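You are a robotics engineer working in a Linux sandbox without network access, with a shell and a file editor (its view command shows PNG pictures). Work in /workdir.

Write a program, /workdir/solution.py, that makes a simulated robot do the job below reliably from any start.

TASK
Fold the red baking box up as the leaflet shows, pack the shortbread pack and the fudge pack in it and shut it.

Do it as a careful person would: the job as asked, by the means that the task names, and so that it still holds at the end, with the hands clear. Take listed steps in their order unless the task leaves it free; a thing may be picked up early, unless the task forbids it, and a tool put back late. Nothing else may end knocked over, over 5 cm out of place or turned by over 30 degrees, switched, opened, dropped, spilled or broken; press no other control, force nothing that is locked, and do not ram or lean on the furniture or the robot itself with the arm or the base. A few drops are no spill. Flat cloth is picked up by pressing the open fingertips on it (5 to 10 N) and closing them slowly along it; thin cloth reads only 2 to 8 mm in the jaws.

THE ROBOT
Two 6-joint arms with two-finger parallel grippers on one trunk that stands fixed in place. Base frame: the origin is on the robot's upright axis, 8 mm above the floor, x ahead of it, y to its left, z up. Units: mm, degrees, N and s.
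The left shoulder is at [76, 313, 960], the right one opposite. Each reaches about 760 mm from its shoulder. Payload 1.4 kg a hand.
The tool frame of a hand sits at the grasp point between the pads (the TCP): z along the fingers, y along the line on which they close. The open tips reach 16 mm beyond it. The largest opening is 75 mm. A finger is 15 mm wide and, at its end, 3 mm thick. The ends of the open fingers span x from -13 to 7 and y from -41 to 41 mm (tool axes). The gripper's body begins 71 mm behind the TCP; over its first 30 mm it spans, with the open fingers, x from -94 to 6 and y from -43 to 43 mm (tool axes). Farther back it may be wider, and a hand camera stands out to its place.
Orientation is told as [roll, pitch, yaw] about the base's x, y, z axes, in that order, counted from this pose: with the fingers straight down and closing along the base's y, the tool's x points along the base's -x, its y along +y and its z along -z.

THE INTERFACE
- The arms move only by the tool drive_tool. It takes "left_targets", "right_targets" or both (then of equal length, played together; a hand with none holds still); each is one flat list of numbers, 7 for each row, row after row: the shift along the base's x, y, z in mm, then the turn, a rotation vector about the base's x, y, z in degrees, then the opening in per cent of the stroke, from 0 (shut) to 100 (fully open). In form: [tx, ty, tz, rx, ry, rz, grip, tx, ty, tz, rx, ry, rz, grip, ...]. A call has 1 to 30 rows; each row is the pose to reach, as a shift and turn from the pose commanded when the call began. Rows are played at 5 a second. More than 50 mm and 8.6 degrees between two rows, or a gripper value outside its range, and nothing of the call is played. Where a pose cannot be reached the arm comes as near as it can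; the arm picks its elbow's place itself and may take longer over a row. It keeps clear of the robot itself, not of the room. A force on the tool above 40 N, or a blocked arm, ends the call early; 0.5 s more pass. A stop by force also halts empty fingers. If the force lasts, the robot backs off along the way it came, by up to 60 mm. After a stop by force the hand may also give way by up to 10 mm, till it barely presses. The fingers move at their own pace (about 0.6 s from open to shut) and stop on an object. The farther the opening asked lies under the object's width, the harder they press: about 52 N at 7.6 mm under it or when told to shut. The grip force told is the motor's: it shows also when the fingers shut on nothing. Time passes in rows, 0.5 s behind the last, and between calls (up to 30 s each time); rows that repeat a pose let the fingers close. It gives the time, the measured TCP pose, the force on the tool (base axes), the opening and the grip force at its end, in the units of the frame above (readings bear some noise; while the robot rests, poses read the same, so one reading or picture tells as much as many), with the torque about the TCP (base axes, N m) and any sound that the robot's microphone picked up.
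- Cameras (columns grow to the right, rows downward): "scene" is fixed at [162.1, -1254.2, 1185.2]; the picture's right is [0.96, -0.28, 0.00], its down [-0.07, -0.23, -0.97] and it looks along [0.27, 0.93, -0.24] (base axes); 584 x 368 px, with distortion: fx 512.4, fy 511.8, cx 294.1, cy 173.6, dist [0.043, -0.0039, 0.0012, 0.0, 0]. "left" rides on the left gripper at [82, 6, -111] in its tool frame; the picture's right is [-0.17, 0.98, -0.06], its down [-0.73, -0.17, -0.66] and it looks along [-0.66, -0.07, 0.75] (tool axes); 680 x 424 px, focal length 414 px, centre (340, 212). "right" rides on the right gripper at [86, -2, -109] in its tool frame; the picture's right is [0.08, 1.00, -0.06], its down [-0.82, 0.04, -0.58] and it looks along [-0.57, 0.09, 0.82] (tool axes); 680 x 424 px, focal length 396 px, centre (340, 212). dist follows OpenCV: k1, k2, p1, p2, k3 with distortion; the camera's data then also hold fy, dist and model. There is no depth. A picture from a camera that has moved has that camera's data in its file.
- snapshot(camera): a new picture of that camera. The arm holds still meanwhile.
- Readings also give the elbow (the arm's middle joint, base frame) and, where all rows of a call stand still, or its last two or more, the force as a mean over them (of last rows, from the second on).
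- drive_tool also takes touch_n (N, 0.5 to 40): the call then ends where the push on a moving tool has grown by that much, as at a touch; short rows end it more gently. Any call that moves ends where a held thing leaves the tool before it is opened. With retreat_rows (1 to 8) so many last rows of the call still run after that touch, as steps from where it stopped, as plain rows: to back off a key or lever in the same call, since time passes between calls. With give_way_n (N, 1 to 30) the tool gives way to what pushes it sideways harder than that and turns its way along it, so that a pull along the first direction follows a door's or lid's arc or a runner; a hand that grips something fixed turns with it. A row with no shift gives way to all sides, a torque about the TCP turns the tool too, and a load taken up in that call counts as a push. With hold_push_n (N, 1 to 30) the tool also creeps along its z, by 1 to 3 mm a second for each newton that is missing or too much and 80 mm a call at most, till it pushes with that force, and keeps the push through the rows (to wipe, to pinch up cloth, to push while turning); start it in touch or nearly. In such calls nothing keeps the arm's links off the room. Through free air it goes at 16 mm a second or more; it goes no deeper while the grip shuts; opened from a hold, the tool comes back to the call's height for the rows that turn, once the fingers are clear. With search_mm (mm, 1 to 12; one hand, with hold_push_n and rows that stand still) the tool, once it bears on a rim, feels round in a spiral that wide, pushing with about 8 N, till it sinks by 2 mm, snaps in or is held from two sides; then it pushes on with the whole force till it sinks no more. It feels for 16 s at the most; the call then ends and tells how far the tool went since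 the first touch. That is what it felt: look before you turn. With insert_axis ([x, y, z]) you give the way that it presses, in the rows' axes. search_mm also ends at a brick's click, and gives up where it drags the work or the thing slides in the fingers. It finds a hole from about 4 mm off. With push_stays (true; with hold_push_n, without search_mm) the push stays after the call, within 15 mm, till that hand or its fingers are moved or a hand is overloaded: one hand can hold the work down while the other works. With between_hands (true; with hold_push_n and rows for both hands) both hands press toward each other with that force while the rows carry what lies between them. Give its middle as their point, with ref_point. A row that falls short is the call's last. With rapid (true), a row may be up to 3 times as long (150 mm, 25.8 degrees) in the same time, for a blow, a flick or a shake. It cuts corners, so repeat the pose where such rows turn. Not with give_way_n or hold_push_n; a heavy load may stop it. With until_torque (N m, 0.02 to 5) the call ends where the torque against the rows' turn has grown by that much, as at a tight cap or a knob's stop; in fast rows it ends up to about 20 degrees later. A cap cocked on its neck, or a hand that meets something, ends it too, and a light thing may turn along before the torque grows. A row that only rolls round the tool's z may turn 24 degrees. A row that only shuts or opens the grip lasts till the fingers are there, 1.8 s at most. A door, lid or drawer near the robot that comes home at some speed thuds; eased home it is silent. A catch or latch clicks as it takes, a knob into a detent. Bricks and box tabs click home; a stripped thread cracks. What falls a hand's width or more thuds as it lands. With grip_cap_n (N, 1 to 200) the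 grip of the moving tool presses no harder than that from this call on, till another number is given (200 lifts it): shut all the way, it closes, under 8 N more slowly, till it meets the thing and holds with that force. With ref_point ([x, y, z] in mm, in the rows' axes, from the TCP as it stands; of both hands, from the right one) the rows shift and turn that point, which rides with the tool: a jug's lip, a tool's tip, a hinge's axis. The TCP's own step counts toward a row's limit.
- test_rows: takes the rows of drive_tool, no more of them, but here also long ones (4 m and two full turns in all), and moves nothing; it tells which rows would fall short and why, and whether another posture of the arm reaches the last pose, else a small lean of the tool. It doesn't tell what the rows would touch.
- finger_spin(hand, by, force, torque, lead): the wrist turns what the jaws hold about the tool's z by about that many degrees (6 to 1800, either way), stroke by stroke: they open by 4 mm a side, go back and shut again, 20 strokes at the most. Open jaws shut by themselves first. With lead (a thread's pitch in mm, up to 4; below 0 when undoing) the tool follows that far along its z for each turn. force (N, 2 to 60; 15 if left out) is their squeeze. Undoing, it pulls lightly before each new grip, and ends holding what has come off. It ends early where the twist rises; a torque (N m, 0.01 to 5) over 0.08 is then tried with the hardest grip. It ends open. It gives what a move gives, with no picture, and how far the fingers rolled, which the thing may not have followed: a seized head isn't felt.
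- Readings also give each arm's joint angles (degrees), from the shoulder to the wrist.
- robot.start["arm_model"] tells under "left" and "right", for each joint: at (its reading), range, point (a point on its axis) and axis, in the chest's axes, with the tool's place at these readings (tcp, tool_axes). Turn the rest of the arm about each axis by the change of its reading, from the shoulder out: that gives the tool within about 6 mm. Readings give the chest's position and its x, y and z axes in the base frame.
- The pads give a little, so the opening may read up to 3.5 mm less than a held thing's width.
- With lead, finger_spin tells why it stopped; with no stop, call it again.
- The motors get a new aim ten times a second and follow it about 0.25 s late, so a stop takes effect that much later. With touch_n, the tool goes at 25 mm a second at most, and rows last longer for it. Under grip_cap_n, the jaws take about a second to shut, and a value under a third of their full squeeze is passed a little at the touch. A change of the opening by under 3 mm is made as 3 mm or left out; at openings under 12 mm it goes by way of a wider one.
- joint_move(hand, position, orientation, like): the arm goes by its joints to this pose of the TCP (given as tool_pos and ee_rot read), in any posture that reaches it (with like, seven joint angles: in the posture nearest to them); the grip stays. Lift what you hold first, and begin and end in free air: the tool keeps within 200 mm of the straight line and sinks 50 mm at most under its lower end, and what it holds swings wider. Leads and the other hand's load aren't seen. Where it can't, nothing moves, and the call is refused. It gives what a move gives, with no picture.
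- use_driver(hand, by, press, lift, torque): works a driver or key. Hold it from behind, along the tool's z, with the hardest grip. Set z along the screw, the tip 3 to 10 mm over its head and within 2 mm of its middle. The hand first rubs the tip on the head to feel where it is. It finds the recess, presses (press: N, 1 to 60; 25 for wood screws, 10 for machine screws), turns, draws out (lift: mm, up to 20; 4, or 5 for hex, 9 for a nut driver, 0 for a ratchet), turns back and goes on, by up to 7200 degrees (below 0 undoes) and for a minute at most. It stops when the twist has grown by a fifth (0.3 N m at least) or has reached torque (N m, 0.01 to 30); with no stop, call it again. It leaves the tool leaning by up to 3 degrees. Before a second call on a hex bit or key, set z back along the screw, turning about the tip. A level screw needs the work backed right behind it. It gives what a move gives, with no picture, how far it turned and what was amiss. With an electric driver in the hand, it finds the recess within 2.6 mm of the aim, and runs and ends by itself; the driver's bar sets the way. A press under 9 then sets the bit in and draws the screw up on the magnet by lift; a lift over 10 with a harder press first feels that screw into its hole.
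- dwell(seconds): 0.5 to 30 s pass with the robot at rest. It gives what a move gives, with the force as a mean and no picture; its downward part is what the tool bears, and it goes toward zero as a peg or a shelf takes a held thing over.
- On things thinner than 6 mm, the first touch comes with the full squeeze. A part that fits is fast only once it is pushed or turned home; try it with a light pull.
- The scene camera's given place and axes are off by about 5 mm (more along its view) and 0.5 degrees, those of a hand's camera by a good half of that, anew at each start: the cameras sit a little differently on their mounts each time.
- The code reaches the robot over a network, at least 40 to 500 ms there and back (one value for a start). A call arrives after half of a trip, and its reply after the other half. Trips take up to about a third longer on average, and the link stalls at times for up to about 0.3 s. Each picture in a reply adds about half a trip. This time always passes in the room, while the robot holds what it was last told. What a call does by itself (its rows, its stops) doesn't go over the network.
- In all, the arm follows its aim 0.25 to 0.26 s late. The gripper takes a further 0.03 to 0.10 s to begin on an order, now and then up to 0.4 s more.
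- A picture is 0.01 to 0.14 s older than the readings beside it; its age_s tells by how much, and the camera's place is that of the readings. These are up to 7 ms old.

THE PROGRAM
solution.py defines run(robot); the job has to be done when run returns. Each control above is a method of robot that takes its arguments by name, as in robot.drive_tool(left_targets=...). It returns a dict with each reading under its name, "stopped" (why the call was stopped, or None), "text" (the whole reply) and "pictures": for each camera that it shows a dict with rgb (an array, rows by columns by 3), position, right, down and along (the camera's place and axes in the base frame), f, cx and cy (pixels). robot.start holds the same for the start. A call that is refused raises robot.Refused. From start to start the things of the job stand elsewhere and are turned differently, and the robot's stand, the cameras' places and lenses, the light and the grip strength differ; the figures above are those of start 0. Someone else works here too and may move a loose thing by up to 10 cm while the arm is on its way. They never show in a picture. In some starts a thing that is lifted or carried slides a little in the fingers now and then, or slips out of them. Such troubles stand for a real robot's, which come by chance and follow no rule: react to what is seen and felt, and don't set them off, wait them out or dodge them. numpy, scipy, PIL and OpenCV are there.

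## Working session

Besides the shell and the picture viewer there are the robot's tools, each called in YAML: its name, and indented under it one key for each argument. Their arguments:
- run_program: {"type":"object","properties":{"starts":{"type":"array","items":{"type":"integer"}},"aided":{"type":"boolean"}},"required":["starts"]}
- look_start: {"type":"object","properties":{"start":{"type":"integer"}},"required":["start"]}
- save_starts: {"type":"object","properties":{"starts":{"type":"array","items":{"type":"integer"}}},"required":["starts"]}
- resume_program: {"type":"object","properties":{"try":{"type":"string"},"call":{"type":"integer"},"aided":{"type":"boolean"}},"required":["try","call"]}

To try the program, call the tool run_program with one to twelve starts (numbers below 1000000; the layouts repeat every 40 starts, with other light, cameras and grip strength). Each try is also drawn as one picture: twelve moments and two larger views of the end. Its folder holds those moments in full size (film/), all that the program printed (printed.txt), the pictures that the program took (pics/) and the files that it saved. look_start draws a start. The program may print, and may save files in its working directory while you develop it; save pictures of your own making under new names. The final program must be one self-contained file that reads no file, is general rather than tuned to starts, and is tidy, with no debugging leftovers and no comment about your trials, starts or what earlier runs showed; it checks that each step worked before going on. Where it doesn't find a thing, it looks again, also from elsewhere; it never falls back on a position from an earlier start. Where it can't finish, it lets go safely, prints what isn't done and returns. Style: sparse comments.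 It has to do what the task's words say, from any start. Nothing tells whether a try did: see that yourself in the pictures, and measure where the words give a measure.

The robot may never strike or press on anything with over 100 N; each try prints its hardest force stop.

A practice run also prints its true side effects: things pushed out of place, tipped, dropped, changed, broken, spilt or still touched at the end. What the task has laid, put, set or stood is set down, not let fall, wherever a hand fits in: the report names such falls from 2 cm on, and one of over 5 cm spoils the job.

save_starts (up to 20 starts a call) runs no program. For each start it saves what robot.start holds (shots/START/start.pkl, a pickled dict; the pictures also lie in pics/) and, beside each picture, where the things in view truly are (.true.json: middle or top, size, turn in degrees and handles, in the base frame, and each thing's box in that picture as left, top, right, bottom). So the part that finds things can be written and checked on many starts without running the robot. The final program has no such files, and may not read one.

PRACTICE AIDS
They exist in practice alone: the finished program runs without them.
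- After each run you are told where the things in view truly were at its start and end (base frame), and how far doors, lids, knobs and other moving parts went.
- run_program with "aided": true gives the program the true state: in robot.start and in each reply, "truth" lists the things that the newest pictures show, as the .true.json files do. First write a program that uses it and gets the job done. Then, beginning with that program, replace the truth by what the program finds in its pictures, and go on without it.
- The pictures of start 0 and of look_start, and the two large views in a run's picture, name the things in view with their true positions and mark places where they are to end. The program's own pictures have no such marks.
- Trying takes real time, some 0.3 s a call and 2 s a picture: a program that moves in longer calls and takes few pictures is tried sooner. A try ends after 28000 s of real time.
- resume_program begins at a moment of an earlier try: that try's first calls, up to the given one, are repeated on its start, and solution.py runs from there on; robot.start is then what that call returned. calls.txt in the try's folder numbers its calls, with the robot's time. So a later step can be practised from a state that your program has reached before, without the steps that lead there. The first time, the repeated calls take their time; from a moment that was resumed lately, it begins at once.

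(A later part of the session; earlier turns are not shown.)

```bash
cd /workdir; cat src/d_track.py src/e_arms.py src/f_room.py
```

```text
# ---------------------------------------------------------------- what is where

TIP = np.array([.6, 0, 16])
PLACE, TILT, YAW = np.arange(3), np.arange(3, 5), 5
ANGLE = {name: 6 + i for i, name in enumerate(CREASES)}
ERRORS = {'scene': np.arange(20, 26), 'left': np.arange(26, 53), 'right': np.arange(53, 80)}
# Of an arm: joint offsets, bending per N m, turn and shift of its foot, turn of its camera, the local rest.
ARM_MEAN = np.r_[np.zeros(6), .03, .03, .05, .55, .85, .5, 0, -.8, 0, np.zeros(12)]
ARM_SPREAD = np.r_[.8, 1, .8, 3.5, 2, 2.5, .01, .03, .04, .3, .4, .3, .3, .4, .3, 12, 5, 3, .35, .35, .35, .15, .15, .15, .8, .8, .8]


def weight_torques(hand, q):
    _, R, axes, at = forward(hand, q)
    masses = ((1, 1.3, (at[1] + at[2]) / 2), (2, .9, (at[2] + at[3]) / 2), (3, .45, at[4] + axes[4] * 50 * SIDE[hand]),
              (4, .35, at[4] + R[:, 2] * 10), (5, .75, at[4] + R[:, 2] * 75))
    return np.array([sum(np.cross(c - at[j], -.00981 * m * Z) @ axes[j] for link, m, c in masses if link >= j) for j in range(6)])


def twist(axes, points, pivot):
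    """Turn and shift at the pivot for a degree about each axis."""
    return np.vstack([axes.T, np.radians(np.cross(axes, pivot - points)).T])


class Tracker:
    """A Kalman filter over the box's pose, its creases and the errors of the arms and cameras."""

    def __init__(self):
        self.x = np.r_[np.zeros(26), ARM_MEAN, ARM_MEAN]
        self.P = np.diag(np.r_[20, 20, 12, .1, .1, 4, np.full(14, .3), .5, .5, .5, 6, 6, 6, ARM_SPREAD, ARM_SPREAD] ** 2)
        self.posture = {}

    @property
    def box(self):
        return Box(self.x[PLACE], rot([*self.x[TILT], 0]) @ spin(2, self.x[YAW]), {name: self.x[i] for name, i in ANGLE.items()})

    def doubt(self, index):
        return np.sqrt(self.P[index, index])

    def expect(self, name, angle, spread):
        i = ANGLE[name]
        self.P[i] = self.P[:, i] = 0
        self.x[i], self.P[i, i] = angle, spread ** 2

    def unsettle(self, shift, turn, creases=0.):
        for i, spread in ((0, shift), (1, shift), (YAW, turn), *((i, creases * (abs(self.x[i]) > 5) + .1) for i in ANGLE.values())):
            self.P[i, i] += spread ** 2

    def true_pose(self, hand, q, load=0.):
        """Where the point between the fingertips truly is at these readings, and how that depends on the arm's errors."""
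        e, foot = self.x[ERRORS[hand]], shoulder(hand)
        torque = weight_torques(hand, q) + load
        p, R, axes, points = forward(hand, q + e[:6] + e[6:12] * torque)
        tip = p + R @ TIP
        joints = twist(axes, points, tip)
        slope = np.hstack([joints, joints * torque, twist(np.eye(3), foot, tip), np.eye(6)[:, 3:], twist(R.T, tip, tip), np.eye(6)])
        return rot(e[12:15]) @ (tip - foot) + foot + e[15:18] + e[24:], rot(e[12:15] + e[21:24]) @ R, slope

    def joints_for(self, hand, tip, R):
        """The readings at which the unloaded hand truly has this pose, and their margin."""
        e, foot = self.x[ERRORS[hand]], shoulder(hand)
        R = rot(-e[12:15] - e[21:24]) @ R
        q, margin = inverse(hand, rot(-e[12:15]) @ (tip - foot - e[15:18] - e[24:]) + foot - R @ TIP, R)
        read = q - e[:6]
        read = read - e[6:12] * weight_torques(hand, read)
        return read, min(np.minimum(read - LOW, HIGH - read).min(), margin if q[2] < LOW[2] else np.inf)

    def camera(self, view):
        if view.name == 'scene':
            error = self.x[ERRORS['scene']]
            return view.cam.corrected(error, view.cam.eye), view.cam.eye, np.eye(6)
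        p, R, _, _ = forward(view.name, view.q)
        tip, true_R, slope = self.true_pose(view.name, view.q, view.load)
        turn = rotvec(true_R @ rot(self.x[ERRORS[view.name]][18:21]) @ R.T)
        return view.cam.corrected(np.r_[turn, tip - p - R @ TIP], p + R @ TIP), tip, slope

    def moved(self, hand, q):
        """The local part of an arm's error fades as the arm leaves the posture in which it was seen."""
        keep = np.exp(-np.linalg.norm(q - self.posture.get(hand, q)) / 40)
        local = ERRORS[hand][21:]
        self.x[local] *= keep
        self.P[local] *= keep
        self.P[:, local] *= keep
        self.P[local, local] += (1.02 - keep ** 2) * ARM_SPREAD[21:] ** 2
        self.posture[hand] = q

    def edge_equations(self, view, reach):
        box = self.box
        cam, pivot, slope = self.camera(view)
        index, points, uv, n = view.rims(cam, box)
        miss, found = view.search(uv, n, reach)
        pull = np.stack([((cam.project(points + e) - uv) * n).sum(1) * 10 for e in .1 * np.eye(3)], 1)
        A = np.zeros((len(index), len(self.x)))
        A[:, :6] = np.hstack([pull, np.radians(np.cross(points - box.origin, pull))])
        for k, name in enumerate(CREASES):
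            middle, _, axis = box.crease(name)
            A[:, ANGLE[name]] = HANGS[EDGE_PANEL[index], k] * np.radians(np.cross(points - middle, pull) @ axis)
        A[:, ERRORS[view.name]] = -np.hstack([np.radians(np.cross(points - pivot, pull)), pull]) @ slope
        return A, miss, found, index

    def update(self, views, reaches=(12, 8, 6, 4, 3, 3)):
        """Fits the box's edges to the pictures; gives the share of the expected edges that were found."""
        prior, trust = self.x.copy(), np.linalg.inv(self.P)
        for reach in reaches:
            A, miss, found, _ = map(np.concatenate, zip(*(self.edge_equations(view, reach) for view in views)))
            scale = max(.6, reach / 5)
            weight = found / (1 + (miss / scale) ** 2) / (2.5 * scale) ** 2
            information = trust + A.T @ (A * weight[:, None])
            self.x = self.x + np.linalg.solve(information, A.T @ (weight * miss) + trust @ (prior - self.x))
        self.P = np.linalg.inv(information)
        return (found & (abs(miss) < 1.5)).sum() / max(len(miss), 20)


# ---------------------------------------------------------------- moving the arms

STIFFNESS = np.radians([75., 80, 80, 10, 10, 10])
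FRICTION = np.array([.25, .75, .55, .45, .35, .4])
STROKE = 75.


class Unfinished(Exception):
    pass


class Aim:
    """A true hand pose, given by a fingertip (finger +1 or -1) or the point between them, and the force it exerts there."""

    def __init__(self, point, R, width, finger=0, force=(0, 0, 0), tighter=0.):
        self.point, self.R, self.width, self.finger, self.tighter = np.array(point, float), R, width, finger, tighter
        self.force = np.array(force, float)
        self.tip = self.point - R[:, 1] * finger * width / 2

    def but(self, shift=(0, 0, 0), **changes):
        return Aim(**{'point': self.point + shift, 'R': self.R, 'width': self.width, 'finger': self.finger,
                      'force': self.force, 'tighter': self.tighter, **changes})

    def toward(self, other, f):
        def mix(a, b):
            return a + (b - a) * f
        return Aim(mix(self.point, other.point), rot(f * rotvec(other.R @ self.R.T)) @ self.R,
                   mix(self.width, other.width), mix(self.finger, other.finger), mix(self.force, other.force), mix(self.tighter, other.tighter))


class Arm:
    def __init__(self, hand, tracker, readings):
        self.hand, self.tracker = hand, tracker
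        self.read(readings)
        self.order, self.grip = self.q.copy(), self.width
        self.lead, self.extra = np.zeros(6), np.zeros(6)
        self.aim = None

    def read(self, readings):
        self.p, self.R = np.array(readings[self.hand + '_tool_pos'], float), from_rpy(readings[self.hand + '_ee_rot'])
        self.q = inverse(self.hand, self.p, self.R)[0]
        self.width, self.squeeze = readings[self.hand + '_width'], readings[self.hand + '_grasp_force']

    @property
    def load(self):
        """The torques that the surroundings put on the joints, told by how far these give."""
        return STIFFNESS * (self.q + self.lead - self.order)

    def now(self, finger=0):
        tip, R, _ = self.tracker.true_pose(self.hand, self.q, self.load)
        return Aim(tip + R[:, 1] * finger * self.width / 2, R, self.width, finger)

    def levers(self, q, aim):
        p, R, axes, points = forward(self.hand, q)
        return np.cross(axes, p + R @ TIP + aim.point - aim.tip - points) / 1000

    def force(self, finger=0):
        """The force that the fingertip exerts."""
        doubt = STIFFNESS * FRICTION
        return np.linalg.lstsq(self.levers(self.q, self.now(finger)) / doubt[:, None], -self.load / doubt, rcond=None)[0]

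    def give(self, q, aim):
        bending = self.tracker.x[ERRORS[self.hand]][6:12]
        return self.levers(q, aim) @ aim.force * (1 / STIFFNESS + bending)

    def orders(self, aims):
        """Joint orders that make up for the joints' softness and friction along these aims."""
        q, rows = self.tracker.joints_for(self.hand, self.now().tip, self.now().R)[0], []
        for aim in aims:
            before, q = q, self.tracker.joints_for(self.hand, aim.tip, aim.R)[0]
            self.lead = np.clip(self.lead + 15 * (q - before), -FRICTION, FRICTION)
            rows.append((q + self.give(q, aim) + self.lead + self.extra, aim.width - aim.tighter))
        self.aim = aims[-1]
        return rows


class Rig:
    """The robot, moved and seen in true coordinates."""

    def __init__(self, robot):
        self.robot, self.tracker = robot, Tracker()
        self.arms = {hand: Arm(hand, self.tracker, robot.start) for hand in HANDS}
        self.mount = dict.fromkeys(HANDS, np.zeros(3))
        self.sounds = []

    def view(self, name, pic=None):
        cam = Camera(pic or self.robot.snapshot(camera=name)['pictures'][name])
        if name == 'scene':
            return View(name, cam)
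        arm = self.arms[name]
        cam.eye = cam.eye + arm.R @ self.mount[name]
        self.tracker.moved(name, arm.q)
        return View(name, cam, arm.q, arm.load)

    def play(self, orders, **options):
        """Plays rows of (joint order, opening) for one hand or both; False if the robot cut them short."""
        rows = {hand: [(self.arms[hand].order, self.arms[hand].grip)] for hand in orders}
        for step in zip(*orders.values()):
            step = [(np.clip(q, LOW + .5, HIGH - .5), width) for q, width in step]
            poses = [(forward(hand, rows[hand][-1][0]), forward(hand, q)) for hand, (q, _) in zip(orders, step)]
            n = int(max(max(np.linalg.norm(b[0] - a[0]) / 46, np.linalg.norm(rotvec(b[1] @ a[1].T)) / 7.6) for a, b in poses)) + 1
            for hand, (q, width) in zip(orders, step):
                before = rows[hand][-1][0]
                rows[hand] += [(before + (q - before) * (k + 1) / n, width) for k in range(n)]
        done, count = 1, len(rows[hand])
        while done < count:
            begin = {hand: forward(hand, self.arms[hand].order) for hand in orders}
            targets, turned, first = {hand + '_targets': [] for hand in orders}, 0, done
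            while done < min(count, first + 30) and turned < 80:
                for hand, (p0, R0, _, _) in begin.items():
                    arm = self.arms[hand]
                    arm.order, arm.grip = rows[hand][done]
                    p, R, _, _ = forward(hand, arm.order)
                    turn = rotvec(R @ R0.T)
                    turned = max(turned, np.linalg.norm(turn))
                    targets[hand + '_targets'] += map(float, (*(p - p0), *turn, np.clip(100 * arm.grip / STROKE, 0, 100)))
                done += 1
            reply = self.heard(self.robot.drive_tool(**targets, **options))
            if reply['stopped'] or any('out of reach' in key for key in reply):
                for hand in orders:
                    self.arms[hand].order, self.arms[hand].aim = self.arms[hand].q.copy(), None
                    self.arms[hand].extra = np.zeros(6)
                return False
        return True

    def heard(self, reply):
        for arm in self.arms.values():
            arm.read(reply)
        self.sounds += [str(value) for key, value in reply.items() if 'sound' in key and value]
        return reply

    def move(self, hand, *aims, step=12., **options):
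        """Straight lines through the aims, step mm a row."""
        arm = self.arms[hand]
        path = [arm.aim or arm.now().but(width=arm.grip)]
        for aim in aims:
            last = path[-1]
            n = int(max(np.linalg.norm(aim.tip - last.tip) / step, np.linalg.norm(rotvec(aim.R @ last.R.T)) / min(7.5, step),
                        np.linalg.norm(aim.force - last.force) / 6)) + 1
            path += [last.toward(aim, (k + 1) / n) for k in range(n)]
        return self.play({hand: arm.orders(path[1:])}, **options)

    def settle(self, hand, tolerance=1., tries=3, limit=4.):
        """Corrects the order till the hand is at its aim, with at most limit newtons more."""
        arm = self.arms[hand]
        for _ in range(tries):
            aim, now = arm.aim, arm.now(arm.aim.finger)
            if np.linalg.norm(now.point - aim.point) < tolerance:
                return True
            q, at = (self.tracker.joints_for(hand, pose.tip, pose.R)[0] for pose in (aim, now))
            lead = np.clip(arm.lead + 15 * (q - at), -FRICTION, FRICTION)
            bound = FRICTION + limit * np.linalg.norm(arm.levers(q, aim), axis=1) / STIFFNESS
            arm.extra = np.clip(arm.order + q - at + lead - arm.lead - (q + arm.give(q, aim) + lead), -bound, bound)
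            if not self.play({hand: arm.orders([aim])}):
                return False
        return np.linalg.norm(arm.now(arm.aim.finger).point - arm.aim.point) < tolerance

    def travel(self, aims):
        """Moves one hand or both through free air by their joints."""
        ends = {hand: self.tracker.joints_for(hand, aim.tip, aim.R)[0] for hand, aim in aims.items()}
        n = int(max(abs((q - self.arms[hand].q) / [5, 5, 6, 7, 7, 7]).max() for hand, q in ends.items())) + 1
        orders = {}
        for hand, q in ends.items():
            arm = self.arms[hand]
            arm.lead, arm.extra, arm.aim = np.clip(15 * (q - arm.q), -FRICTION, FRICTION), np.zeros(6), aims[hand]
            orders[hand] = [(arm.q + (q - arm.q) * f + arm.lead, arm.aim.width) for f in (*np.linspace(0, 1 - .3 / n, n + 1)[1:], 1)]
        return self.play(orders)


# ---------------------------------------------------------------- room for the hands

# Balls that fill a hand: place in tool axes from the fingertips, radius, and the finger that they ride on.
BALLS = np.array([(x, y, -91, 16, 0) for x in (-80, -56, -32, -8) for y in (-36, -12, 12, 36)]
                 + [(-44, 0, -121, 32, 0), (-44, 0, -156, 32, 0), (-44, 0, -191, 38, 0), (90, 0, -134, 18, 0), (40, 0, -131, 10, 0)]
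                 + [(x, s * y, z, r, s) for s in (1, -1) for x, y, z, r in (
                     (0, 1, -5, 5), (-5, 3, -18, 8), (-5, 4, -36, 10), (-22, 4, -36, 10), (-6, 8, -62, 13), (-35, 8, -58, 13), (-65, 10, -72, 13))])
RADII = np.r_[BALLS[:, 3], [38] * 4]


def hand_balls(hand, aim):
    q, _ = inverse(hand, aim.tip - aim.R @ TIP, aim.R)
    _, _, _, joints = forward(hand, q)
    forearm = np.linspace(joints[3], joints[2], 5)[:4]
    return np.vstack([(BALLS[:, :3] + np.outer(BALLS[:, 4], Y) * aim.width / 2) @ aim.R.T + aim.tip, forearm])


def gap_to_block(balls, middle, R, half):
    beyond = abs((balls - middle) @ R) - half
    return (np.linalg.norm(np.maximum(beyond, 0), axis=1) + np.minimum(beyond.max(1), 0) - RADII).min()


def gap_to_trunk(balls):
    return min(gap_to_block(balls, [0, 0, 880], np.eye(3), [145, 420, 40]), gap_to_block(balls, [0, 0, 700], np.eye(3), [70, 70, 900]))


def gap_between(balls, others):
    return (np.linalg.norm(balls[:, None] - others, axis=2) - RADII[:, None] - RADII).min()
```

```bash
cd /workdir; cat dev/hx.py dev/xp.py dev/x1.py
```

```text
# ---- development harness
import pickle, builtins, os
np.set_printoptions(precision=1,suppress=True,linewidth=170)
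def print(*a,**k):
    with open('out.txt','a') as f: builtins.print(*a,**k,file=f)
TRUE={'left side':'left side','right side':'right side','left front ear':'left front ear','right front ear':'right front ear','left back ear':'left back ear','right back ear':'right back ear','front wall':'front','wall top':'rim','inner wall':'inner','back wall':'back','lid':'lid','left lid wing':'left wing','right lid wing':'right wing','lid flap':'flap'}
def short(n): return ''.join(w[0] for w in n.split()).upper() if ' ' in n else n
def fv(v,f='%.0f'): return '('+' '.join(f%x for x in v)+')'
class Spy:
    def __init__(s,r): s.r=r; s.start=r.start; s.Refused=r.Refused; s.T={}; s.calls=0; s.clock=0; s.note(r.start)
    def note(s,r):
        s.now={t['name'].replace('red baking box ','').replace('red baking ',''):t for t in r.get('truth') or []}; s.T.update(s.now); s.clock=r.get('clock',s.clock); s.last=r if 'clock' in r else getattr(s,'last',r)
        ex={k:v for k,v in r.items() if not k.startswith(('left_','right_','chest')) and k not in('text','clock','truth','pictures','taken','arm_model','stops so far') and 'joints allow' not in k and 'mean' not in k and v is not None}
        if ex and 'clock' in r and s.calls: print('  !',s.calls,str(r['stopped'][:90] if r.get('stopped') else ex).replace('out of reach, approached as far as the arm can','short')[:260])
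        return r
    def __getattr__(s,k):
        def f(**a): s.calls+=1; return s.note(getattr(s.r,k)(**a))
        return f
    def angles(s): return {TRUE[k]:t['now'] for k,t in s.now.items() if k in TRUE}
class Dev:
    log=[]; shown={}
    def view(s,name,pic=None):
        v=super().view(name,pic); p=dict(v.cam.pic); p['rgb']=cv2.imencode('.png',p['rgb'])[1]
        s.log.append(dict(name=name,pic=p,eye=v.cam.eye,q=v.q,load=v.load,x=s.tracker.x.copy(),P=s.tracker.P.copy(),truth=dict(s.robot.now),call=s.robot.calls,arms={h:(a.q,a.load,a.width) for h,a in s.arms.items()})); return v
    def inject(s):
        for n,a in s.robot.angles().items(): s.tracker.expect(n,a,.4)
    def boot(s):
        T=s.robot.T; t=s.tracker; st=s.robot.start
        t.x[PLACE]=T['box']['centre']; t.x[YAW]=T['box']['yaw']
        if 'lid' in T and (np.array(T['lid']['centre'])-t.x[PLACE])@t.box.R[:,1]<0: t.x[YAW]+=180
        t.P[PLACE,PLACE]=.3; t.P[YAW,YAW]=.1
        for h in HANDS: s.mount[h]=mount_error(st['pictures'][h],s.arms[h].p,s.arms[h].R,s.arms[h].width)[0]
    def cal(s,h,wide=False):
        v=s.view(h); s.inject(); a=s.arms[h].now().tip-s.tracker.box.origin if h in HANDS else 0
        k=s.tracker.update([v],(60,60,40,30,20,12,8,6,4,3,3) if wide else (16,12,8,6,4,3,3)); s.log[-1]['post']=s.tracker.x.copy()
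        print('cal',h,'#%d'%(len(s.log)-1),'%.2f'%k,fv(s.arms[h].now().tip-s.tracker.box.origin-a,'%.1f') if h in HANDS else '')
    def show(s,h,tag=''):
        a=s.arms[h]; b=s.tracker.box; f=a.aim.finger if a.aim else 0; n=a.now(f); out=''
        for k,v in s.robot.angles().items():
            if abs(v-s.shown.get(k,0))>.45: out+=' %s=%.1f'%(short(k),v); s.shown[k]=v
        t=s.robot.now.get('box')
        if t:
            d=np.r_[b.R.T@(t['centre']-b.origin),(t['yaw']-b.yaw+90)%180-90,t['tilt']]
            if abs(d).max()>=1: out+=' dB'+fv(d)
        print(s.robot.calls,tag,h[0],'at',fv(b.R.T@(n.point-b.origin)),'e',fv(b.R.T@(n.point-a.aim.point)) if a.aim else '','r',fv(b.R.T@rvec_(n.R@a.aim.R.T)) if a.aim else '','F',fv(b.R.T@a.force(f),'%.1f'),'|%.0f'%np.linalg.norm(s.robot.last.get(h+'_contact_force',0)),'w%.0f/%.0f'%(a.width,a.squeeze),out)
    def keep(s,name='state'):
        d={k:v for k,v in s.__dict__.items() if k not in('robot',)}; d['shown']=s.shown
        pickle.dump(dump(d),open('%s_%d.pkl'%(name,s.robot.calls),'wb')); print('kept',name,s.robot.calls,'t=%.0f'%s.robot.clock)
    def restore(s,blob,calls):
        import base64,zlib
        s.__dict__.update(undump(pickle.loads(zlib.decompress(base64.b64decode(blob))),{})); s.robot.calls=calls
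        for a in s.arms.values():
            a.tracker=s.tracker
            if a.aim: a.aim.__dict__.setdefault('tighter',0)
    def save(s): pickle.dump(s.log,open('log.pkl','wb'))
rvec_=rotvec
def dump(o):
    if isinstance(o,np.ndarray): return ('@nd',o.tolist())
    if isinstance(o,np.generic): return o.item()
    if isinstance(o,dict): return {k:dump(v) for k,v in o.items()}
    if isinstance(o,(list,tuple)): return type(o)(dump(v) for v in o)
    if hasattr(o,'__dict__'): return ('@obj',type(o).__name__,dump({k:v for k,v in o.__dict__.items() if not(k=='tracker' and type(o).__name__=='Arm')}))
    return o
def undump(o,m):
    if isinstance(o,tuple) and o and isinstance(o[0],str):
        if o[0]=='@nd': return np.array(o[1])
        if o[0]=='@obj': x=object.__new__(globals()[o[1]]); x.__dict__.update(undump(o[2],m)); return x
    if isinstance(o,dict): return {k:undump(v,m) for k,v in o.items()}
    if isinstance(o,(list,tuple)): return type(o)(undump(v,m) for v in o)
    return o
def frame(z,y):
    z=unit(z); y=unit(y-z*(y@z)); return np.column_stack([np.cross(y,z),y,z])
class R_(Dev,Rig):
    def look(s,h,wide=False):
        v=s.view(h); s.inject(); t=s.tracker; T=s.robot.now.get('box')
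        if T:
            for i,val,sp in ((0,T['centre'][0],.4),(1,T['centre'][1],.4),(YAW,t.x[YAW]+(T['yaw']-t.x[YAW]+90)%180-90,.35)):
                t.P[i]=t.P[:,i]=0; t.x[i]=val; t.P[i,i]=sp**2
        k=t.update([v],(60,60,40,30,20,12,8,6,4,3,3) if wide else (16,12,8,6,4,3,3)); s.log[-1]['post']=t.x.copy()
        if k<.8: print('look',h,'#%d'%(len(s.log)-1),'%.2f'%k)
    def margin(s,h,*aims): return min(s.tracker.joints_for(h,a.tip,a.R)[1] for a in aims)
    def mv(s,h,tag,*aims,**k):
        ok=s.move(h,*aims,**k); s.show(h,tag); return ok
    def park(s,h):
        a=s.arms[h].now(); s.move(h,a.but(shift=Z*max(0,s.tracker.box.origin[2]+110-a.point[2])),step=25)
        s.travel({h:Aim([s.tracker.box.origin[0]-20,330*SIDE[h],900],DOWN@spin(2,45*SIDE[h]),75)})
def pick(g,h,pt,Rs): return max(Rs,key=lambda R:g.tracker.joints_for(h,pt,R)[1])
def tool(blade,lean=(0,0,0)):
    """blade: horizontal direction of the blade; lean: degrees and direction in which the top leans"""
    return rot(np.cross(Z,lean))@np.column_stack([-unit(blade),np.cross(Z,unit(blade)),-Z])
def hold(g,h,xy,R,press=22,z=90):
    A=lambda z,f=0:Aim(g.tracker.box.at(*xy,z),R,0,force=-f*Z)
    g.travel({h:A(z).but(width=75)}); g.look(h,True)
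    g.move(h,A(z),A(15)); g.move(h,A(1.5),A(1.5,3),step=4); g.mv(h,'hold',A(1.5,press))
def pinch(g,h,name,L,along=0,cap=10,press=23,lean=12,s=0,r=-1.9):
    c,u,ax=g.tracker.box.crease(name); sg=np.sign((shoulder(h)-c)@ax); f=np.sign(tool(-ax*sg)[:,1]@u); arm=g.arms[h]
    def B(roll,w,bb,dz=0,press=0,push=0,grip=None):
        c,u,ax=g.tracker.box.crease(name); d=ax*sg
        return Aim(c+along*d-u*bb+Z*(1.5+dz+5.5*sin(lean)),rot(ax*roll)@tool(-d,d*lean),w,-f,-press*Z-push*u,w-grip if grip else 0)
    def st(tag):
        c,u,ax=g.tracker.box.crease(name); A_,B_=arm.now(-f).point-c,arm.now(f).point-c
        print('  ',tag,'A %.1f z%.1f B %.1f z%.1f roll %.1f'%(-A_@u,A_[2],B_@u,B_[2],atan2((B_-A_)[2],(B_-A_)@u)),fv([arm.force(-f)@u,arm.force(-f)[2]],'%.1f'),'w%.1f/%.0f'%(arm.width,arm.squeeze),g.robot.angles().get(name)); return -A_@u,atan2((B_-A_)[2],(B_-A_)@u),A_@ax*sg
    W=74; b0=W-L*cos(s)-4
    g.travel({h:B(r,W,b0,80)}); g.look(h,True)
    g.move(h,B(r,W,b0,10)); g.look(h); g.move(h,B(r,W,b0,5)); g.settle(h); st('hover')
    g.move(h,B(r,W,b0),B(r,W,b0,0,4),B(r,W,b0,0,press,4),step=6); arm.extra*=0; bb,ro,along=st('press')
    g.move(h,B(r,W,bb,0,press,4)); bb,ro,along=st('anchor'); dr=np.clip(r-ro,-1.5,1.5)
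    g.move(h,B(r+dr,W,bb,0,press,4)); st('fix')
    wn=bb+L*cos(s); w=bb*cos(27)+L*cos(100-27)+1.5
    g.move(h,*[B(r+dr,wn,bb,0,press,4,wn-5)]*3,grip_cap_n=cap,step=30); st('close')
    S=lambda roll,grip:B(roll+dr,np.hypot(bb+L*cos(max(s,1.8*roll)),L*sin(max(0,1.8*roll))),bb,0,press,4.5,grip)
    g.move(h,S(r-1.5,wn-5)); st('dip')
    g.move(h,S(r,wn-5),S(8,wn-9),S(27,w),step=5); st('roll')
    g.mv(h,'up',B(27,W,bb,0,press/2),B(27,W,bb,12),B(0,W,b0,12),grip_cap_n=200)
def flatten(g,h,name,L,along=0,lean=12,top=148,M=195,press=24,again=False):
    c,u,ax=g.tracker.box.crease(name); sg=np.sign((shoulder(h)-c)@ax); d=ax*sg; R=tool(-d,d*lean); f=np.sign(R[:,1]@u); r=L-9
    P=lambda o,z,F=(0,0,0):Aim(c+along*d+u*o+Z*z,R,60,f,F)
    def A(a,F): return P(L*cos(a)+1.5,L*sin(a)-9,-F*u+.2*F*Z*cos(a)) if a<90 else P(r*cos(a)+1.5*sin(a),r*sin(a)-4*cos(a),F*(-u*sin(a)+Z*cos(a)))
    g.mv(h,'a60',A(25,0),A(35,2),A(55,M/L),A(65,M/L),step=6); g.settle(h,3,1); g.show(h)
    g.mv(h,'a100',A(80,M/L),A(90,M/r),A(100,M/r),step=6); g.settle(h,3,2); g.show(h)
    g.mv(h,'over',*[A(a,M/r) for a in (120,135)],step=4)
    g.mv(h,'flat',*([A(top,0).but(force=-5*u-press*Z)] if top<150 else [A(155,M/r),A(top,M/r),A(top,press)]),step=4); g.arms[h].extra*=0
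    g.mv(h,'free',*[A(160,3)]*(top>150),A(135,2.5),P(0,L-8),P(20,L-8),P(20,L+25))
    if g.shown.get(name,90)<70: raise SystemExit
def ear(g,h,s,e,lean=38,z=12,w=9):
    b=g.tracker.box; d=e*b.R[:,1]; u=b.R[:,0]*s; R=tool(-d,d*lean); f=-np.sign(R[:,1]@u)
    A=lambda x,y,z,w,roll=0,F=(0,0),k=1:Aim(g.tracker.box.at(s*x,e*y,z),rot(np.cross(Z,u)*roll)@R,w,f*k,b.R@[s*F[0],e*F[1],0])
    g.travel({h:A(50,126,80,75)}); g.look(h)
    g.move(h,A(120,128,60,0,5),A(116,128,z,0,12))
    g.mv(h,'in1',A(91,128,z,0,18,(-.5,0)),A(72,125,z,0,18,(-1.3,0)),step=5)
    g.mv(h,'in2',A(56,115,z,0,18,(-1,-.5)),A(48,99,z,0,18,(-.3,-1)),step=5)
    g.mv(h,'in3',A(48,101,z+6,20),A(48,101,z+6,66),A(49,80,z+6,66,0,(0,-1)),A(58,61,z+6,56,0,(.5,-1)),step=6)
    g.mv(h,'squeeze',A(88.5,56,z+6,26,k=-1),A(88.5,56,z+6,w,k=-1),A(88.5,56,z+6,w,k=-1),step=4)
    g.mv(h,'open',A(88.5,56,z+6,75,k=-1),step=6)
    g.mv(h,'free',A(100,56,z+6,75,k=-1),A(100,50,80,75,k=-1))
def drag(g,h,goal):
    a=g.arms[h].aim; d=np.r_[goal-g.tracker.box.origin[:2],0]; p=g.arms[h].now().point+d
    for k in range(3):
        d=(p-g.arms[h].now().point)*[1,1,0]
        if np.linalg.norm(d)<4: break
        g.mv(h,'drag',g.arms[h].aim.but(shift=d,force=a.force+5*unit(d)),step=6)
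    g.mv(h,'hold',g.arms[h].now().but(R=a.R,width=0,force=-22*Z,shift=-2*Z))
def front(g,h,x=0,cap=25):
    b=g.tracker.box; v=b.R[:,1]; bl=b.R[:,0]*np.sign(b.R[0,0]); f=np.sign(tool(bl)[:,1]@v)
    A=lambda y,z,roll,w=0,F=(0,0):Aim(g.tracker.box.at(x,y,z),tool(bl,-v*roll),w,f,v*F[0]+Z*F[1])
    g.move(h,A(-207,30,42)); g.move(h,A(-207,4,42),A(-205,.5,42,0,(0,-2)),A(-176,.5,42,0,(2,-1)),step=5)
    up=lambda a,r=78:A(-91.6-r*cos(a)-3*sin(a),r*sin(a),42-a*.2,0,(2*sin(a)+.5*cos(a),2.6*cos(a)))
    g.mv(h,'up30',up(10,80),up(20),up(30),step=8)
    g.mv(h,'up60',up(45),up(60),step=8)
    g.mv(h,'up95',up(75),up(99,82),step=8)
    def over(a,r=34,F=5): return A(-89+r*sin(a)-3*cos(a),48+r*cos(a),22,max(0,r*sin(a)+16-3*cos(a)),(F*cos(a+15),-F*sin(a+15)))
    g.mv(h,'o45',over(30),over(45),step=5)
    g.mv(h,'o75',over(60),over(75),step=5)
    g.mv(h,'o105',over(90),over(105),step=5)
    if g.shown.get('rim',50)+g.shown.get('inner',50)<80: raise SystemExit
    g.mv(h,'o135',over(120),over(135).but(R=tool(bl,-v*10),width=34),step=5); g.view(h)
    g.mv(h,'down',A(-66,20,0,29,(-1,-5)),step=4)
    g.mv(h,'pre',A(-72,18,0,19,(0,-4)),A(-72,18,0,19,(0,-4)),step=30,grip_cap_n=15)
    g.mv(h,'low',A(-66,8,0,28,(0,-4)),step=4); g.keep()
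    for cap in (20,30,40,200):
        g.mv(h,'click%d'%cap,A(-85,8,0,0),A(-85,8,0,0),A(-85,8,0,0),step=30,grip_cap_n=cap)
        if g.arms[h].width<12: break
    g.view(h)
    g.mv(h,'open',A(-70,16,0,36),A(-70,70,0,36),grip_cap_n=200); print(g.sounds)
def seat(g,h):
    b=g.tracker.box; v=b.R[:,1]; A=lambda z,F=0:Aim(g.tracker.box.at(0,-87,z),tool(v),0,force=-F*Z)
    g.travel({h:A(90).but(width=75)}); g.look(h); g.move(h,A(80),A(58)); g.move(h,A(50),A(50,3),step=4)
    for F in (12,20,28): g.mv(h,'seat%d'%F,A(50,F))
    g.mv(h,'off',A(50),A(80))
def raise_back(g,h,x=0):
    b=g.tracker.box; v=-b.R[:,1]; bl=b.R[:,0]*np.sign(b.R[0,0]); f=np.sign(tool(bl)[:,1]@v)
    A=lambda y,z,roll,w=0,F=(0,0):Aim(g.tracker.box.at(x,y,z),tool(bl,-v*roll),w,f,v*F[0]+Z*F[1])
    g.move(h,A(368,30,42)); g.move(h,A(368,4,42),A(366,.5,42,0,(0,-2)),A(335,.5,42,0,(2,-1)),step=5)
    up=lambda a,r=232:A(91.6+r*cos(a)+3*sin(a),r*sin(a),42,0,(.8*sin(a),.9*cos(a)))
    g.mv(h,'up30',up(5,238),up(15),up(30))
    g.mv(h,'up90',up(45),up(60),up(75),up(90),step=16)
    g.mv(h,'up103',up(103)); g.view('scene')
    g.mv(h,'rest',up(85),up(70),up(55),up(42),up(42,290),step=20)
    dn=lambda a,r=200,F=.8:A(91.6+r*cos(a),r*sin(a)+1.5,a*.3,0,(-F*sin(a),-F*cos(a)))
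    g.mv(h,'lay',dn(58,285,0),dn(58,F=0),dn(45),dn(30),dn(15),dn(0),dn(0,F=10),step=16)
def close(g,F,K):
    b=g.tracker.box; v=-b.R[:,1]; bl=b.R[:,0]*np.sign(b.R[0,0]); f=np.sign(tool(bl)[:,1]@v); h=K
    A=lambda y,z,roll,w=0,F=(0,0):Aim(g.tracker.box.at(0,y,z),tool(bl,-v*roll),w,f,v*F[0]+Z*F[1])
    g.travel({h:A(370,130,42,75)})
    g.move(h,A(360,8,50))
    up=lambda a,r=195:A(91.6+r*cos(a)+3*sin(a),r*sin(a),50-a/10,0,(a/100*sin(a),a/100*cos(a)))
    g.mv(h,'under',up(2,212)); g.view('scene')
    g.mv(h,'up30',up(10,205),up(20),up(30))
    if g.shown.get('back',0)<20 and 'dry' not in __import__('sys').argv[0]: raise SystemExit
    g.mv(h,'up90',up(45),up(60),up(75),up(90),step=16)
    ov=lambda a,r=148,F=1.2:A(91.6-r*sin(a)+3*cos(a),48+r*cos(a)+1.5*sin(a),41-a*.2,0,(F*cos(a),-F*sin(a)))
    g.mv(h,'l30',ov(15),ov(30)); g.mv(h,'l45',ov(45),step=6); g.mv(h,'l60',ov(60),step=6); g.keep()
    a=g.arms[F].aim; g.move(F,a.but(force=0*Z),a.but(force=0*Z,shift=30*Z+70*v,width=75)); g.view(F)
    g.mv(h,'l75',ov(75),step=6); g.view(F); g.mv(h,'l83',ov(83),step=4); g.mv(h,'l90',ov(90),step=4); g.view(F)
    for P in (5,10,18): g.mv(h,'P%d'%P,ov(90,F=P))
    g.mv(h,'off',ov(90),ov(70,F=0)); g.view(F); g.robot.dwell(seconds=10); g.show(h)
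def lift(g,h):
    b=g.tracker.box; bl=b.R[:,0]*np.sign(b.R[0,0])
    def A(a,w,d=22,F=0):
        k=b.folded({'back':a,'lid':0,'flap':93}); return Aim(k.at(0,312.5+d,0,'flap'),tool(bl,-b.R[:,1]*a*.7),w,0,F*Z)
    g.travel({h:A(0,75,100)}); g.look(h); g.move(h,A(0,40,60),A(0,40)); g.mv(h,'grip',*[A(0,0)]*3,grip_cap_n=6)
    g.mv(h,'lift',A(10,0,F=.5),A(20,0,F=.5),A(35,0,F=.5)); g.mv(h,'down',A(15,0)); g.mv(h,'open',A(15,50),A(15,50,70),grip_cap_n=200)
def run(robot):
    g=R_(Spy(robot)); g.restore(BLOB,CALLS); F='right'; K='left'
    try:
        lift(g,K); g.keep(); close(g,F,K)
    except SystemExit: pass
    finally: g.save()
```

View /workdir/dev/a.png

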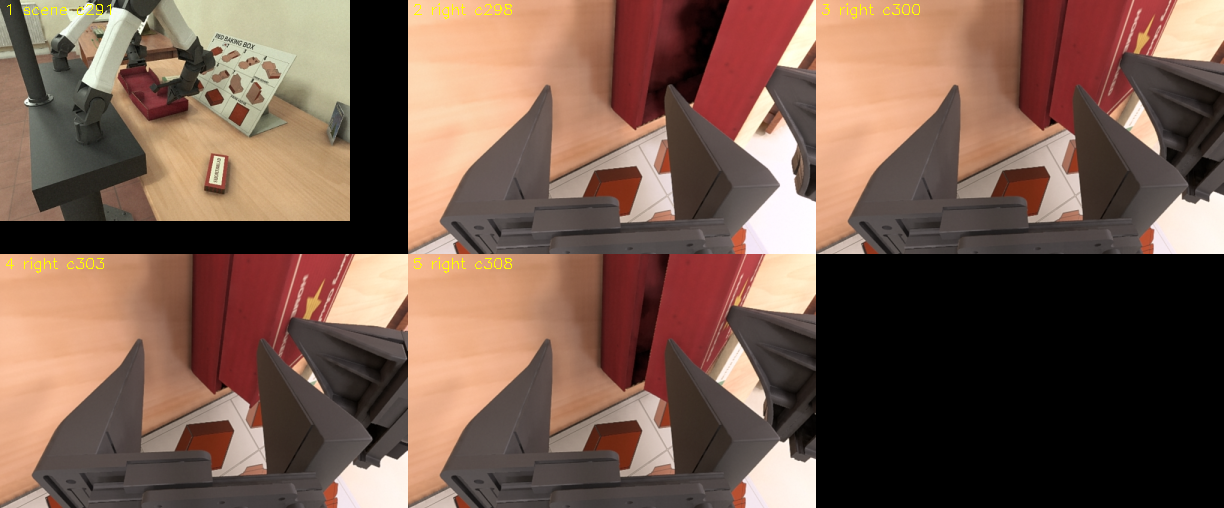

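```bash
cd /workdir; cat runs/061_start51/out.txt; ls runs/061_start51; cat dev/dry.py dev/env.py dev/mont.py; cat dev/x2.py dev/x3.py
```

```text
284 grip l at (2 313 23) e (2 1 1) r (0 -0 0) F (-0.2 -0.2 -0.4) |5 w19/0 
285 lift l at (0 266 145) e (0 6 1) r (2 0 -0) F (-0.2 -1.1 0.1) |4 w3/8  flap=81.2 lid=3.9 back=30.9
286 down l at (1 302 78) e (1 4 -0) r (1 -0 0) F (-0.1 -0.7 0.1) |3 w3/8  flap=86.6 lid=2.1 back=12.8
287 open l at (-1 285 123) e (-1 2 -1) r (0 0 -0) F (0.1 -0.4 0.5) |3 w50/0  lid=1.4 back=8.5
kept state 287 t=600
290 under l at (-3 303 6) e (-3 -1 -1) r (0 1 -0) F (0.4 0.4 0.7) |6 w0/37 
292 up30 l at (-1 262 96) e (-1 1 -1) r (-0 0 0) F (-0.1 -0.5 -0.0) |7 w0/36  lid=3.7 back=30.0
293 up90 l at (-0 93 195) e (-0 -2 0) r (-0 0 -0) F (-0.0 -0.4 -0.0) |5 w0/36  lid=10.4 back=82.7
294 l30 l at (-1 21 176) e (-1 0 -1) r (-0 0 -0) F (-0.2 -0.8 -0.8) |5 w0/36  lid=29.3 back=90.6
295 l45 l at (-1 -11 152) e (-1 -0 -2) r (-0 0 -0) F (-0.0 -0.5 -0.7) |5 w0/36  lid=44.9
296 l60 l at (-1 -35 121) e (-1 1 -2) r (0 0 -0) F (0.1 -0.7 -1.3) |6 w0/36  lid=60.2
kept state 296 t=622
299 l75 l at (-0 -50 85) e (-0 1 -2) r (0 0 0) F (-0.1 -0.1 -1.0) |6 w0/36  lid=75.5 dB(1 -2 0 0 0)
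301 l83 l at (2 -55 84) e (2 -0 17) r (-1 -0 -0) F (0.1 -2.4 -5.7) |10 w0/36  lid=76.0 dB(4 -7 0 0 0)
302 l90 l at (6 -67 85) e (6 -11 36) r (-4 -1 -0) F (0.4 -2.9 -9.2) |12 w0/36  flap=85.9 dB(8 -19 0 0 0)
304 P5 l at (6 -68 86) e (6 -12 36) r (-5 -0 -0) F (0.5 -3.0 -13.2) |17 w0/36  flap=85.3 dB(8 -19 0 0 0)
305 P10 l at (5 -70 87) e (5 -13 37) r (-5 -0 -0) F (0.8 -3.0 -18.2) |21 w0/36  flap=84.4 dB(8 -19 0 0 0)
306 P18 l at (1 -66 82) e (1 -9 33) r (-5 0 -1) F (0.8 -3.0 -26.4) |27 w0/36  flap=77.5 lid=81.1 back=86.1 LBE=89.3 RBE=89.4 dB(8 -19 0 0 0)
307 off l at (-2 -44 96) e (-2 3 -4) r (0 0 -0) F (-0.1 -0.0 -0.3) |5 w0/37  lid=74.7 flap=76.0 back=85.5 dB(5 -16 0 -1 0)
309  l at (-2 -44 96) e (-2 3 -4) r (0 0 -0) F (-0.1 -0.0 -0.3) |3 w0/37  dB(5 -16 0 -1 0)
calls.txt
film
film.png
log.pkl
out.txt
pics
printed.txt
solution.py
state_287.pkl
state_296.pkl
import sys,builtins,pickle,json,os
import numpy as np
s=int(sys.argv[1]); os.chdir('/tmp')
G={}; exec(compile(open('/workdir/solution.py').read(),'/workdir/solution.py','exec'),G)
st=pickle.load(open(f'/workdir/shots/{s}/start.pkl','rb'))
tr=[t for c in('scene','left','right') for t in json.load(open(f'/workdir/shots/{s}/pics/000_{c}.true.json'))['things']]
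st['truth']=tr if not G['BLOB'] else []
class M:
    class Refused(Exception): pass
    start=st; cur=dict(st,stopped=None); n=0; rows=0
    def rep(m): return {k:v for k,v in m.cur.items() if k.startswith(('left_','right_')) or k in('clock','stopped','truth')}
    def snapshot(m,camera): m.n+=1; return dict(pictures={camera:dict(st['pictures'][camera])},truth=st['truth'])
    def put(m,h,p,R): m.cur[h+'_tool_pos']=p; m.cur[h+'_ee_rot']=G['to_rpy'](R); return G['inverse'](h,p,R)
    def dwell(m,seconds): m.n+=1; return m.rep()
    def drive_tool(m,**k):
        m.n+=1
        for h in('left','right'):
            if h+'_targets' in k:
                p0=np.array(m.cur[h+'_tool_pos']); R0=G['from_rpy'](m.cur[h+'_ee_rot']); w=[]; rows=np.reshape(k[h+'_targets'],(-1,7)); m.rows+=len(rows); last=np.zeros(7)
                for r in rows:
                    w.append(m.put(h,p0+r[:3],G['rot'](r[3:6])@R0)); m.cur[h+"_width"]=max(r[6]*.75,64*(k.get("grip_cap_n",200)<20))
                    assert np.linalg.norm(r[:3]-last[:3])<50 and np.linalg.norm(G['rotvec'](G['rot'](r[3:6])@G['rot'](last[3:6]).T))<8.6; last=r
                q,g=min(w,key=lambda a:a[1])
                if g<2: print(' limit',m.n,h,q.round(),round(g,1))
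        return m.rep()
m=M()
if G['BLOB']:
    old=G['Dev'].restore
    def restore(s,*a):
        old(s,*a)
        for h,arm in s.arms.items(): m.put(h,*G['forward'](h,arm.order)[:2])
    G['Dev'].restore=restore
G['print']=print if len(sys.argv)>2 else lambda *a,**k:None
G['R_'].look=lambda s,*a,**k:None
last={}; worst={}
def check(g,h,a):
    B=G['hand_balls'](h,a); last[h]=B; o=G['OTHER'][h]; r=G['RADII']; b=g.tracker.box
    if o not in last: last[o]=G['hand_balls'](o,g.arms[o].aim or g.arms[o].now())
    big=r>10.5; d={'trunk':G['gap_to_trunk'](B)-10,'hand':G['gap_between'](B,last[o]),'table':(B[:,2]-r)[big].min()-b.origin[2]+10,'joint':g.tracker.joints_for(h,a.tip,a.R)[1]+12}
    P=b.edges(B[0])[0]; D=np.linalg.norm(P[:,None]-B[big],axis=2)-r[big]; d['box']=D.min()+12
    for k,v in d.items(): worst[k]=min(worst.get(k,99),v)
def wrapf(name):
    f=getattr(G['Rig'],name)
    def w(g,*a,**k):
        worst.clear(); G['_g']=g
        if name=='travel':
            for h,aim in a[0].items():
                arm=g.arms[h]; q0=arm.q; q1=g.tracker.joints_for(h,aim.tip,aim.R)[0]
                for t in np.linspace(0,1,15): check(g,h,G['Aim'](*g.tracker.true_pose(h,q0+(q1-q0)*t)[:2],aim.width))
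        r=f(g,*a,**k); bad={k:round(v-{'trunk':-10,'hand':0,'table':10}.get(k,12)) for k,v in worst.items() if v<18}
        if bad:
            import traceback; print(' ',m.n,name,[(x.name,x.lineno) for x in traceback.extract_stack() if 'solution' in x.filename and x.name!='mv'][-1],a[0] if name=='move' else list(a[0]),bad)
        return r
    setattr(G['Rig'],name,w)
wrapf('move'); wrapf('travel'); oo=G['Arm'].orders
def orders(arm,aims):
    for a in aims: check(G['_g'],arm.hand,a)
    return oo(arm,aims)
G['Arm'].orders=orders; on=G['Arm'].now
G['Arm'].now=lambda arm,finger=0: G['Aim'](arm.aim.tip+arm.aim.R[:,1]*finger*arm.aim.width/2,arm.aim.R,arm.aim.width,finger) if arm.aim else on(arm,finger)
G['Dev'].cal=lambda s,*a,**k:None; G['Dev'].save=lambda s:None
G['run'](m); print('calls',m.n,'rows',m.rows)
import glob,pickle,sys,json
for _f in sorted(glob.glob('/workdir/src/*.py')): exec(compile(open(_f).read(),_f,'exec'))
exec(open('/workdir/dev/hx.py').read()); from builtins import print
def rundir(n=''): return sorted(glob.glob('/workdir/runs/%s*'%n))[-1]
def runlog(n=''): return pickle.load(open(rundir(n)+'/log.pkl','rb'))
def mkview(e):
    p=dict(e['pic']); p['rgb']=cv2.imdecode(p['rgb'],1); c=Camera(p); c.eye=e['eye']; return View(e['name'],c,e['q'],e['load'])
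def overlay(v,t,sc=1):
    im=cv2.resize(np.ascontiguousarray(v.cam.pic['rgb'][:,:,::-1]),None,fx=sc,fy=sc,interpolation=cv2.INTER_AREA)
    if t is not None:
        i,P,uv,n=v.rims(t.camera(v)[0],t.box); m,f=v.search(uv,n,3)
        for u,ok in zip(uv,f&(abs(m)<1.5)): cv2.circle(im,tuple(np.round((u+.5)*sc-.5).astype(int).tolist()),1,(0,255,0) if ok else (255,60,0),-1)
    return im
def sheet(ims,cols,out='/workdir/dev/a.png'):
    h=max(i.shape[0] for i in ims); w=max(i.shape[1] for i in ims); S=np.zeros((h*-(-len(ims)//cols),w*min(cols,len(ims)),3),np.uint8)
    for k,i in enumerate(ims): S[k//cols*h:k//cols*h+i.shape[0],k%cols*w:k%cols*w+i.shape[1]]=i
    cv2.imwrite(out,S)
def shot(s):
    T={}
    for c in ('scene','left','right'):
        for t in json.load(open(f'/workdir/shots/{s}/pics/000_{c}.true.json'))['things']: T[t['name'].replace('red baking box ','').replace('red baking ','')]=t
    return pickle.load(open(f'/workdir/shots/{s}/start.pkl','rb')),T
# mont.py run sel cols scale [overlay]
exec(open('/workdir/dev/env.py').read())
a=sys.argv[1:]+[None]*5; L=runlog(a[0] or ''); sel=a[1] or ':'
idx=eval('list(range(len(L)))[%s]'%sel) if ':' in sel else eval('[%s]'%sel); ims=[]
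for i in idx:
    e=L[i]; t=None
    if a[4]: t=Tracker(); t.x=e.get('post',e['x'])
    im=overlay(mkview(e),t,float(a[3] or .65)); cv2.putText(im,'%d %s c%d'%(i,e['name'],e['call']),(4,14),0,.5,(0,255,255)); ims.append(im)
sheet(ims,int(a[2] or 3))
def run(robot):
    g=R_(Spy(robot)); g.restore(BLOB,CALLS)
    try:
        h='right'; L=47.7; name='right side'; f=-1
        pinch(g,h,name,L,-50,f,top=42,cap=10,bb=20,s=4.6,press=15); g.keep()
        hold(g,'left',(-30,35),(0,.8),24); assert g.arms['left'].aim
        def A(r,a=0,dz=0,roll=3,push=0,turn=0,down=0,w=40):
            b=g.tracker.box; c,u,ax=b.crease(name); d=u*cos(a)+Z*sin(a); n=Z*cos(a)-u*sin(a)
            return Aim(c-25*b.R[:,1]+d*r-1.5*n+Z*dz,rot(-ax*roll)@rot(b.R[:,0]*np.interp(a,[20,60],[15,30]))@frame(-Z,f*u),w,f,-push*d+turn*n-down*Z)
        s=g.shown[name]; d=L*sin(s)-3
        if s<6: return
        g.move(h,A(L+6,s,dz=0)); g.cal(h)
        g.move(h,A(L+6,s,dz=-d),A(L,s,dz=-d,push=3),step=4); g.show(h,'bite')
        P=lambda k:A(L,k,dz=-np.interp(k,[60,90],[d,10]),push=np.interp(k,[30,65],[3,0]),turn=min(3.,(k-s)/5)) if k<87 else A(L-10,k,turn=4)
        for a in(30,45,60,75,90):
            g.move(h,*[P(k) for k in(a-10,a-5,a)],step=4); g.show(h,'a%d'%a); g.settle(h,2,1); g.show(h,' s')
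        g.keep()
        for top in(90,105,120,135,150,165):
            g.move(h,*[P(k) for k in range(max(90,top-45),top+1,5)],step=4); g.settle(h); g.show(h,'top%d'%top); g.view(h); g.arms[h].extra*=0
            g.move(h,*[A(L-10,k) for k in range(top-15,89,-15)],A(L-12,90).but(36*X-8*Z),step=8); g.show(h,'back'); g.tracker.unsettle(3,2); g.cal(h)
        g.robot.dwell(seconds=20); g.show(h,'dwell'); g.view('scene'); g.view('left')
        g.keep()
    finally: g.save()
def run(robot):
    g=R_(Spy(robot)); g.boot()
    try:
        Rl=frame(np.array([0.3,-sin(45),-cos(45)]),X)
        if Rl[2,0]>0: Rl=Rl@spin(2,180)
        g.travel({'left':Aim([330,90,930],Rl,75),'right':Aim([400,-90,900],frame(-Z,Y)@spin(2,20),75)})
        g.view('left')
        for a in (-70,-25):
            g.travel({'right':Aim([400,-90,900],frame(-Z,Y)@spin(2,a),75)}); g.view('left')
        g.travel({'right':Aim([400,-90,830],frame(-Z,Y)@spin(2,20),0)}); g.view('left')
        g.travel({'right':Aim([400,-90,830],frame(-Z,Y)@spin(2,-70),0)}); g.view('left')
        g.travel({'right':Aim([300,-700,900],frame(-Z,Y),0)}); g.view('scene')
    finally: g.save()
```

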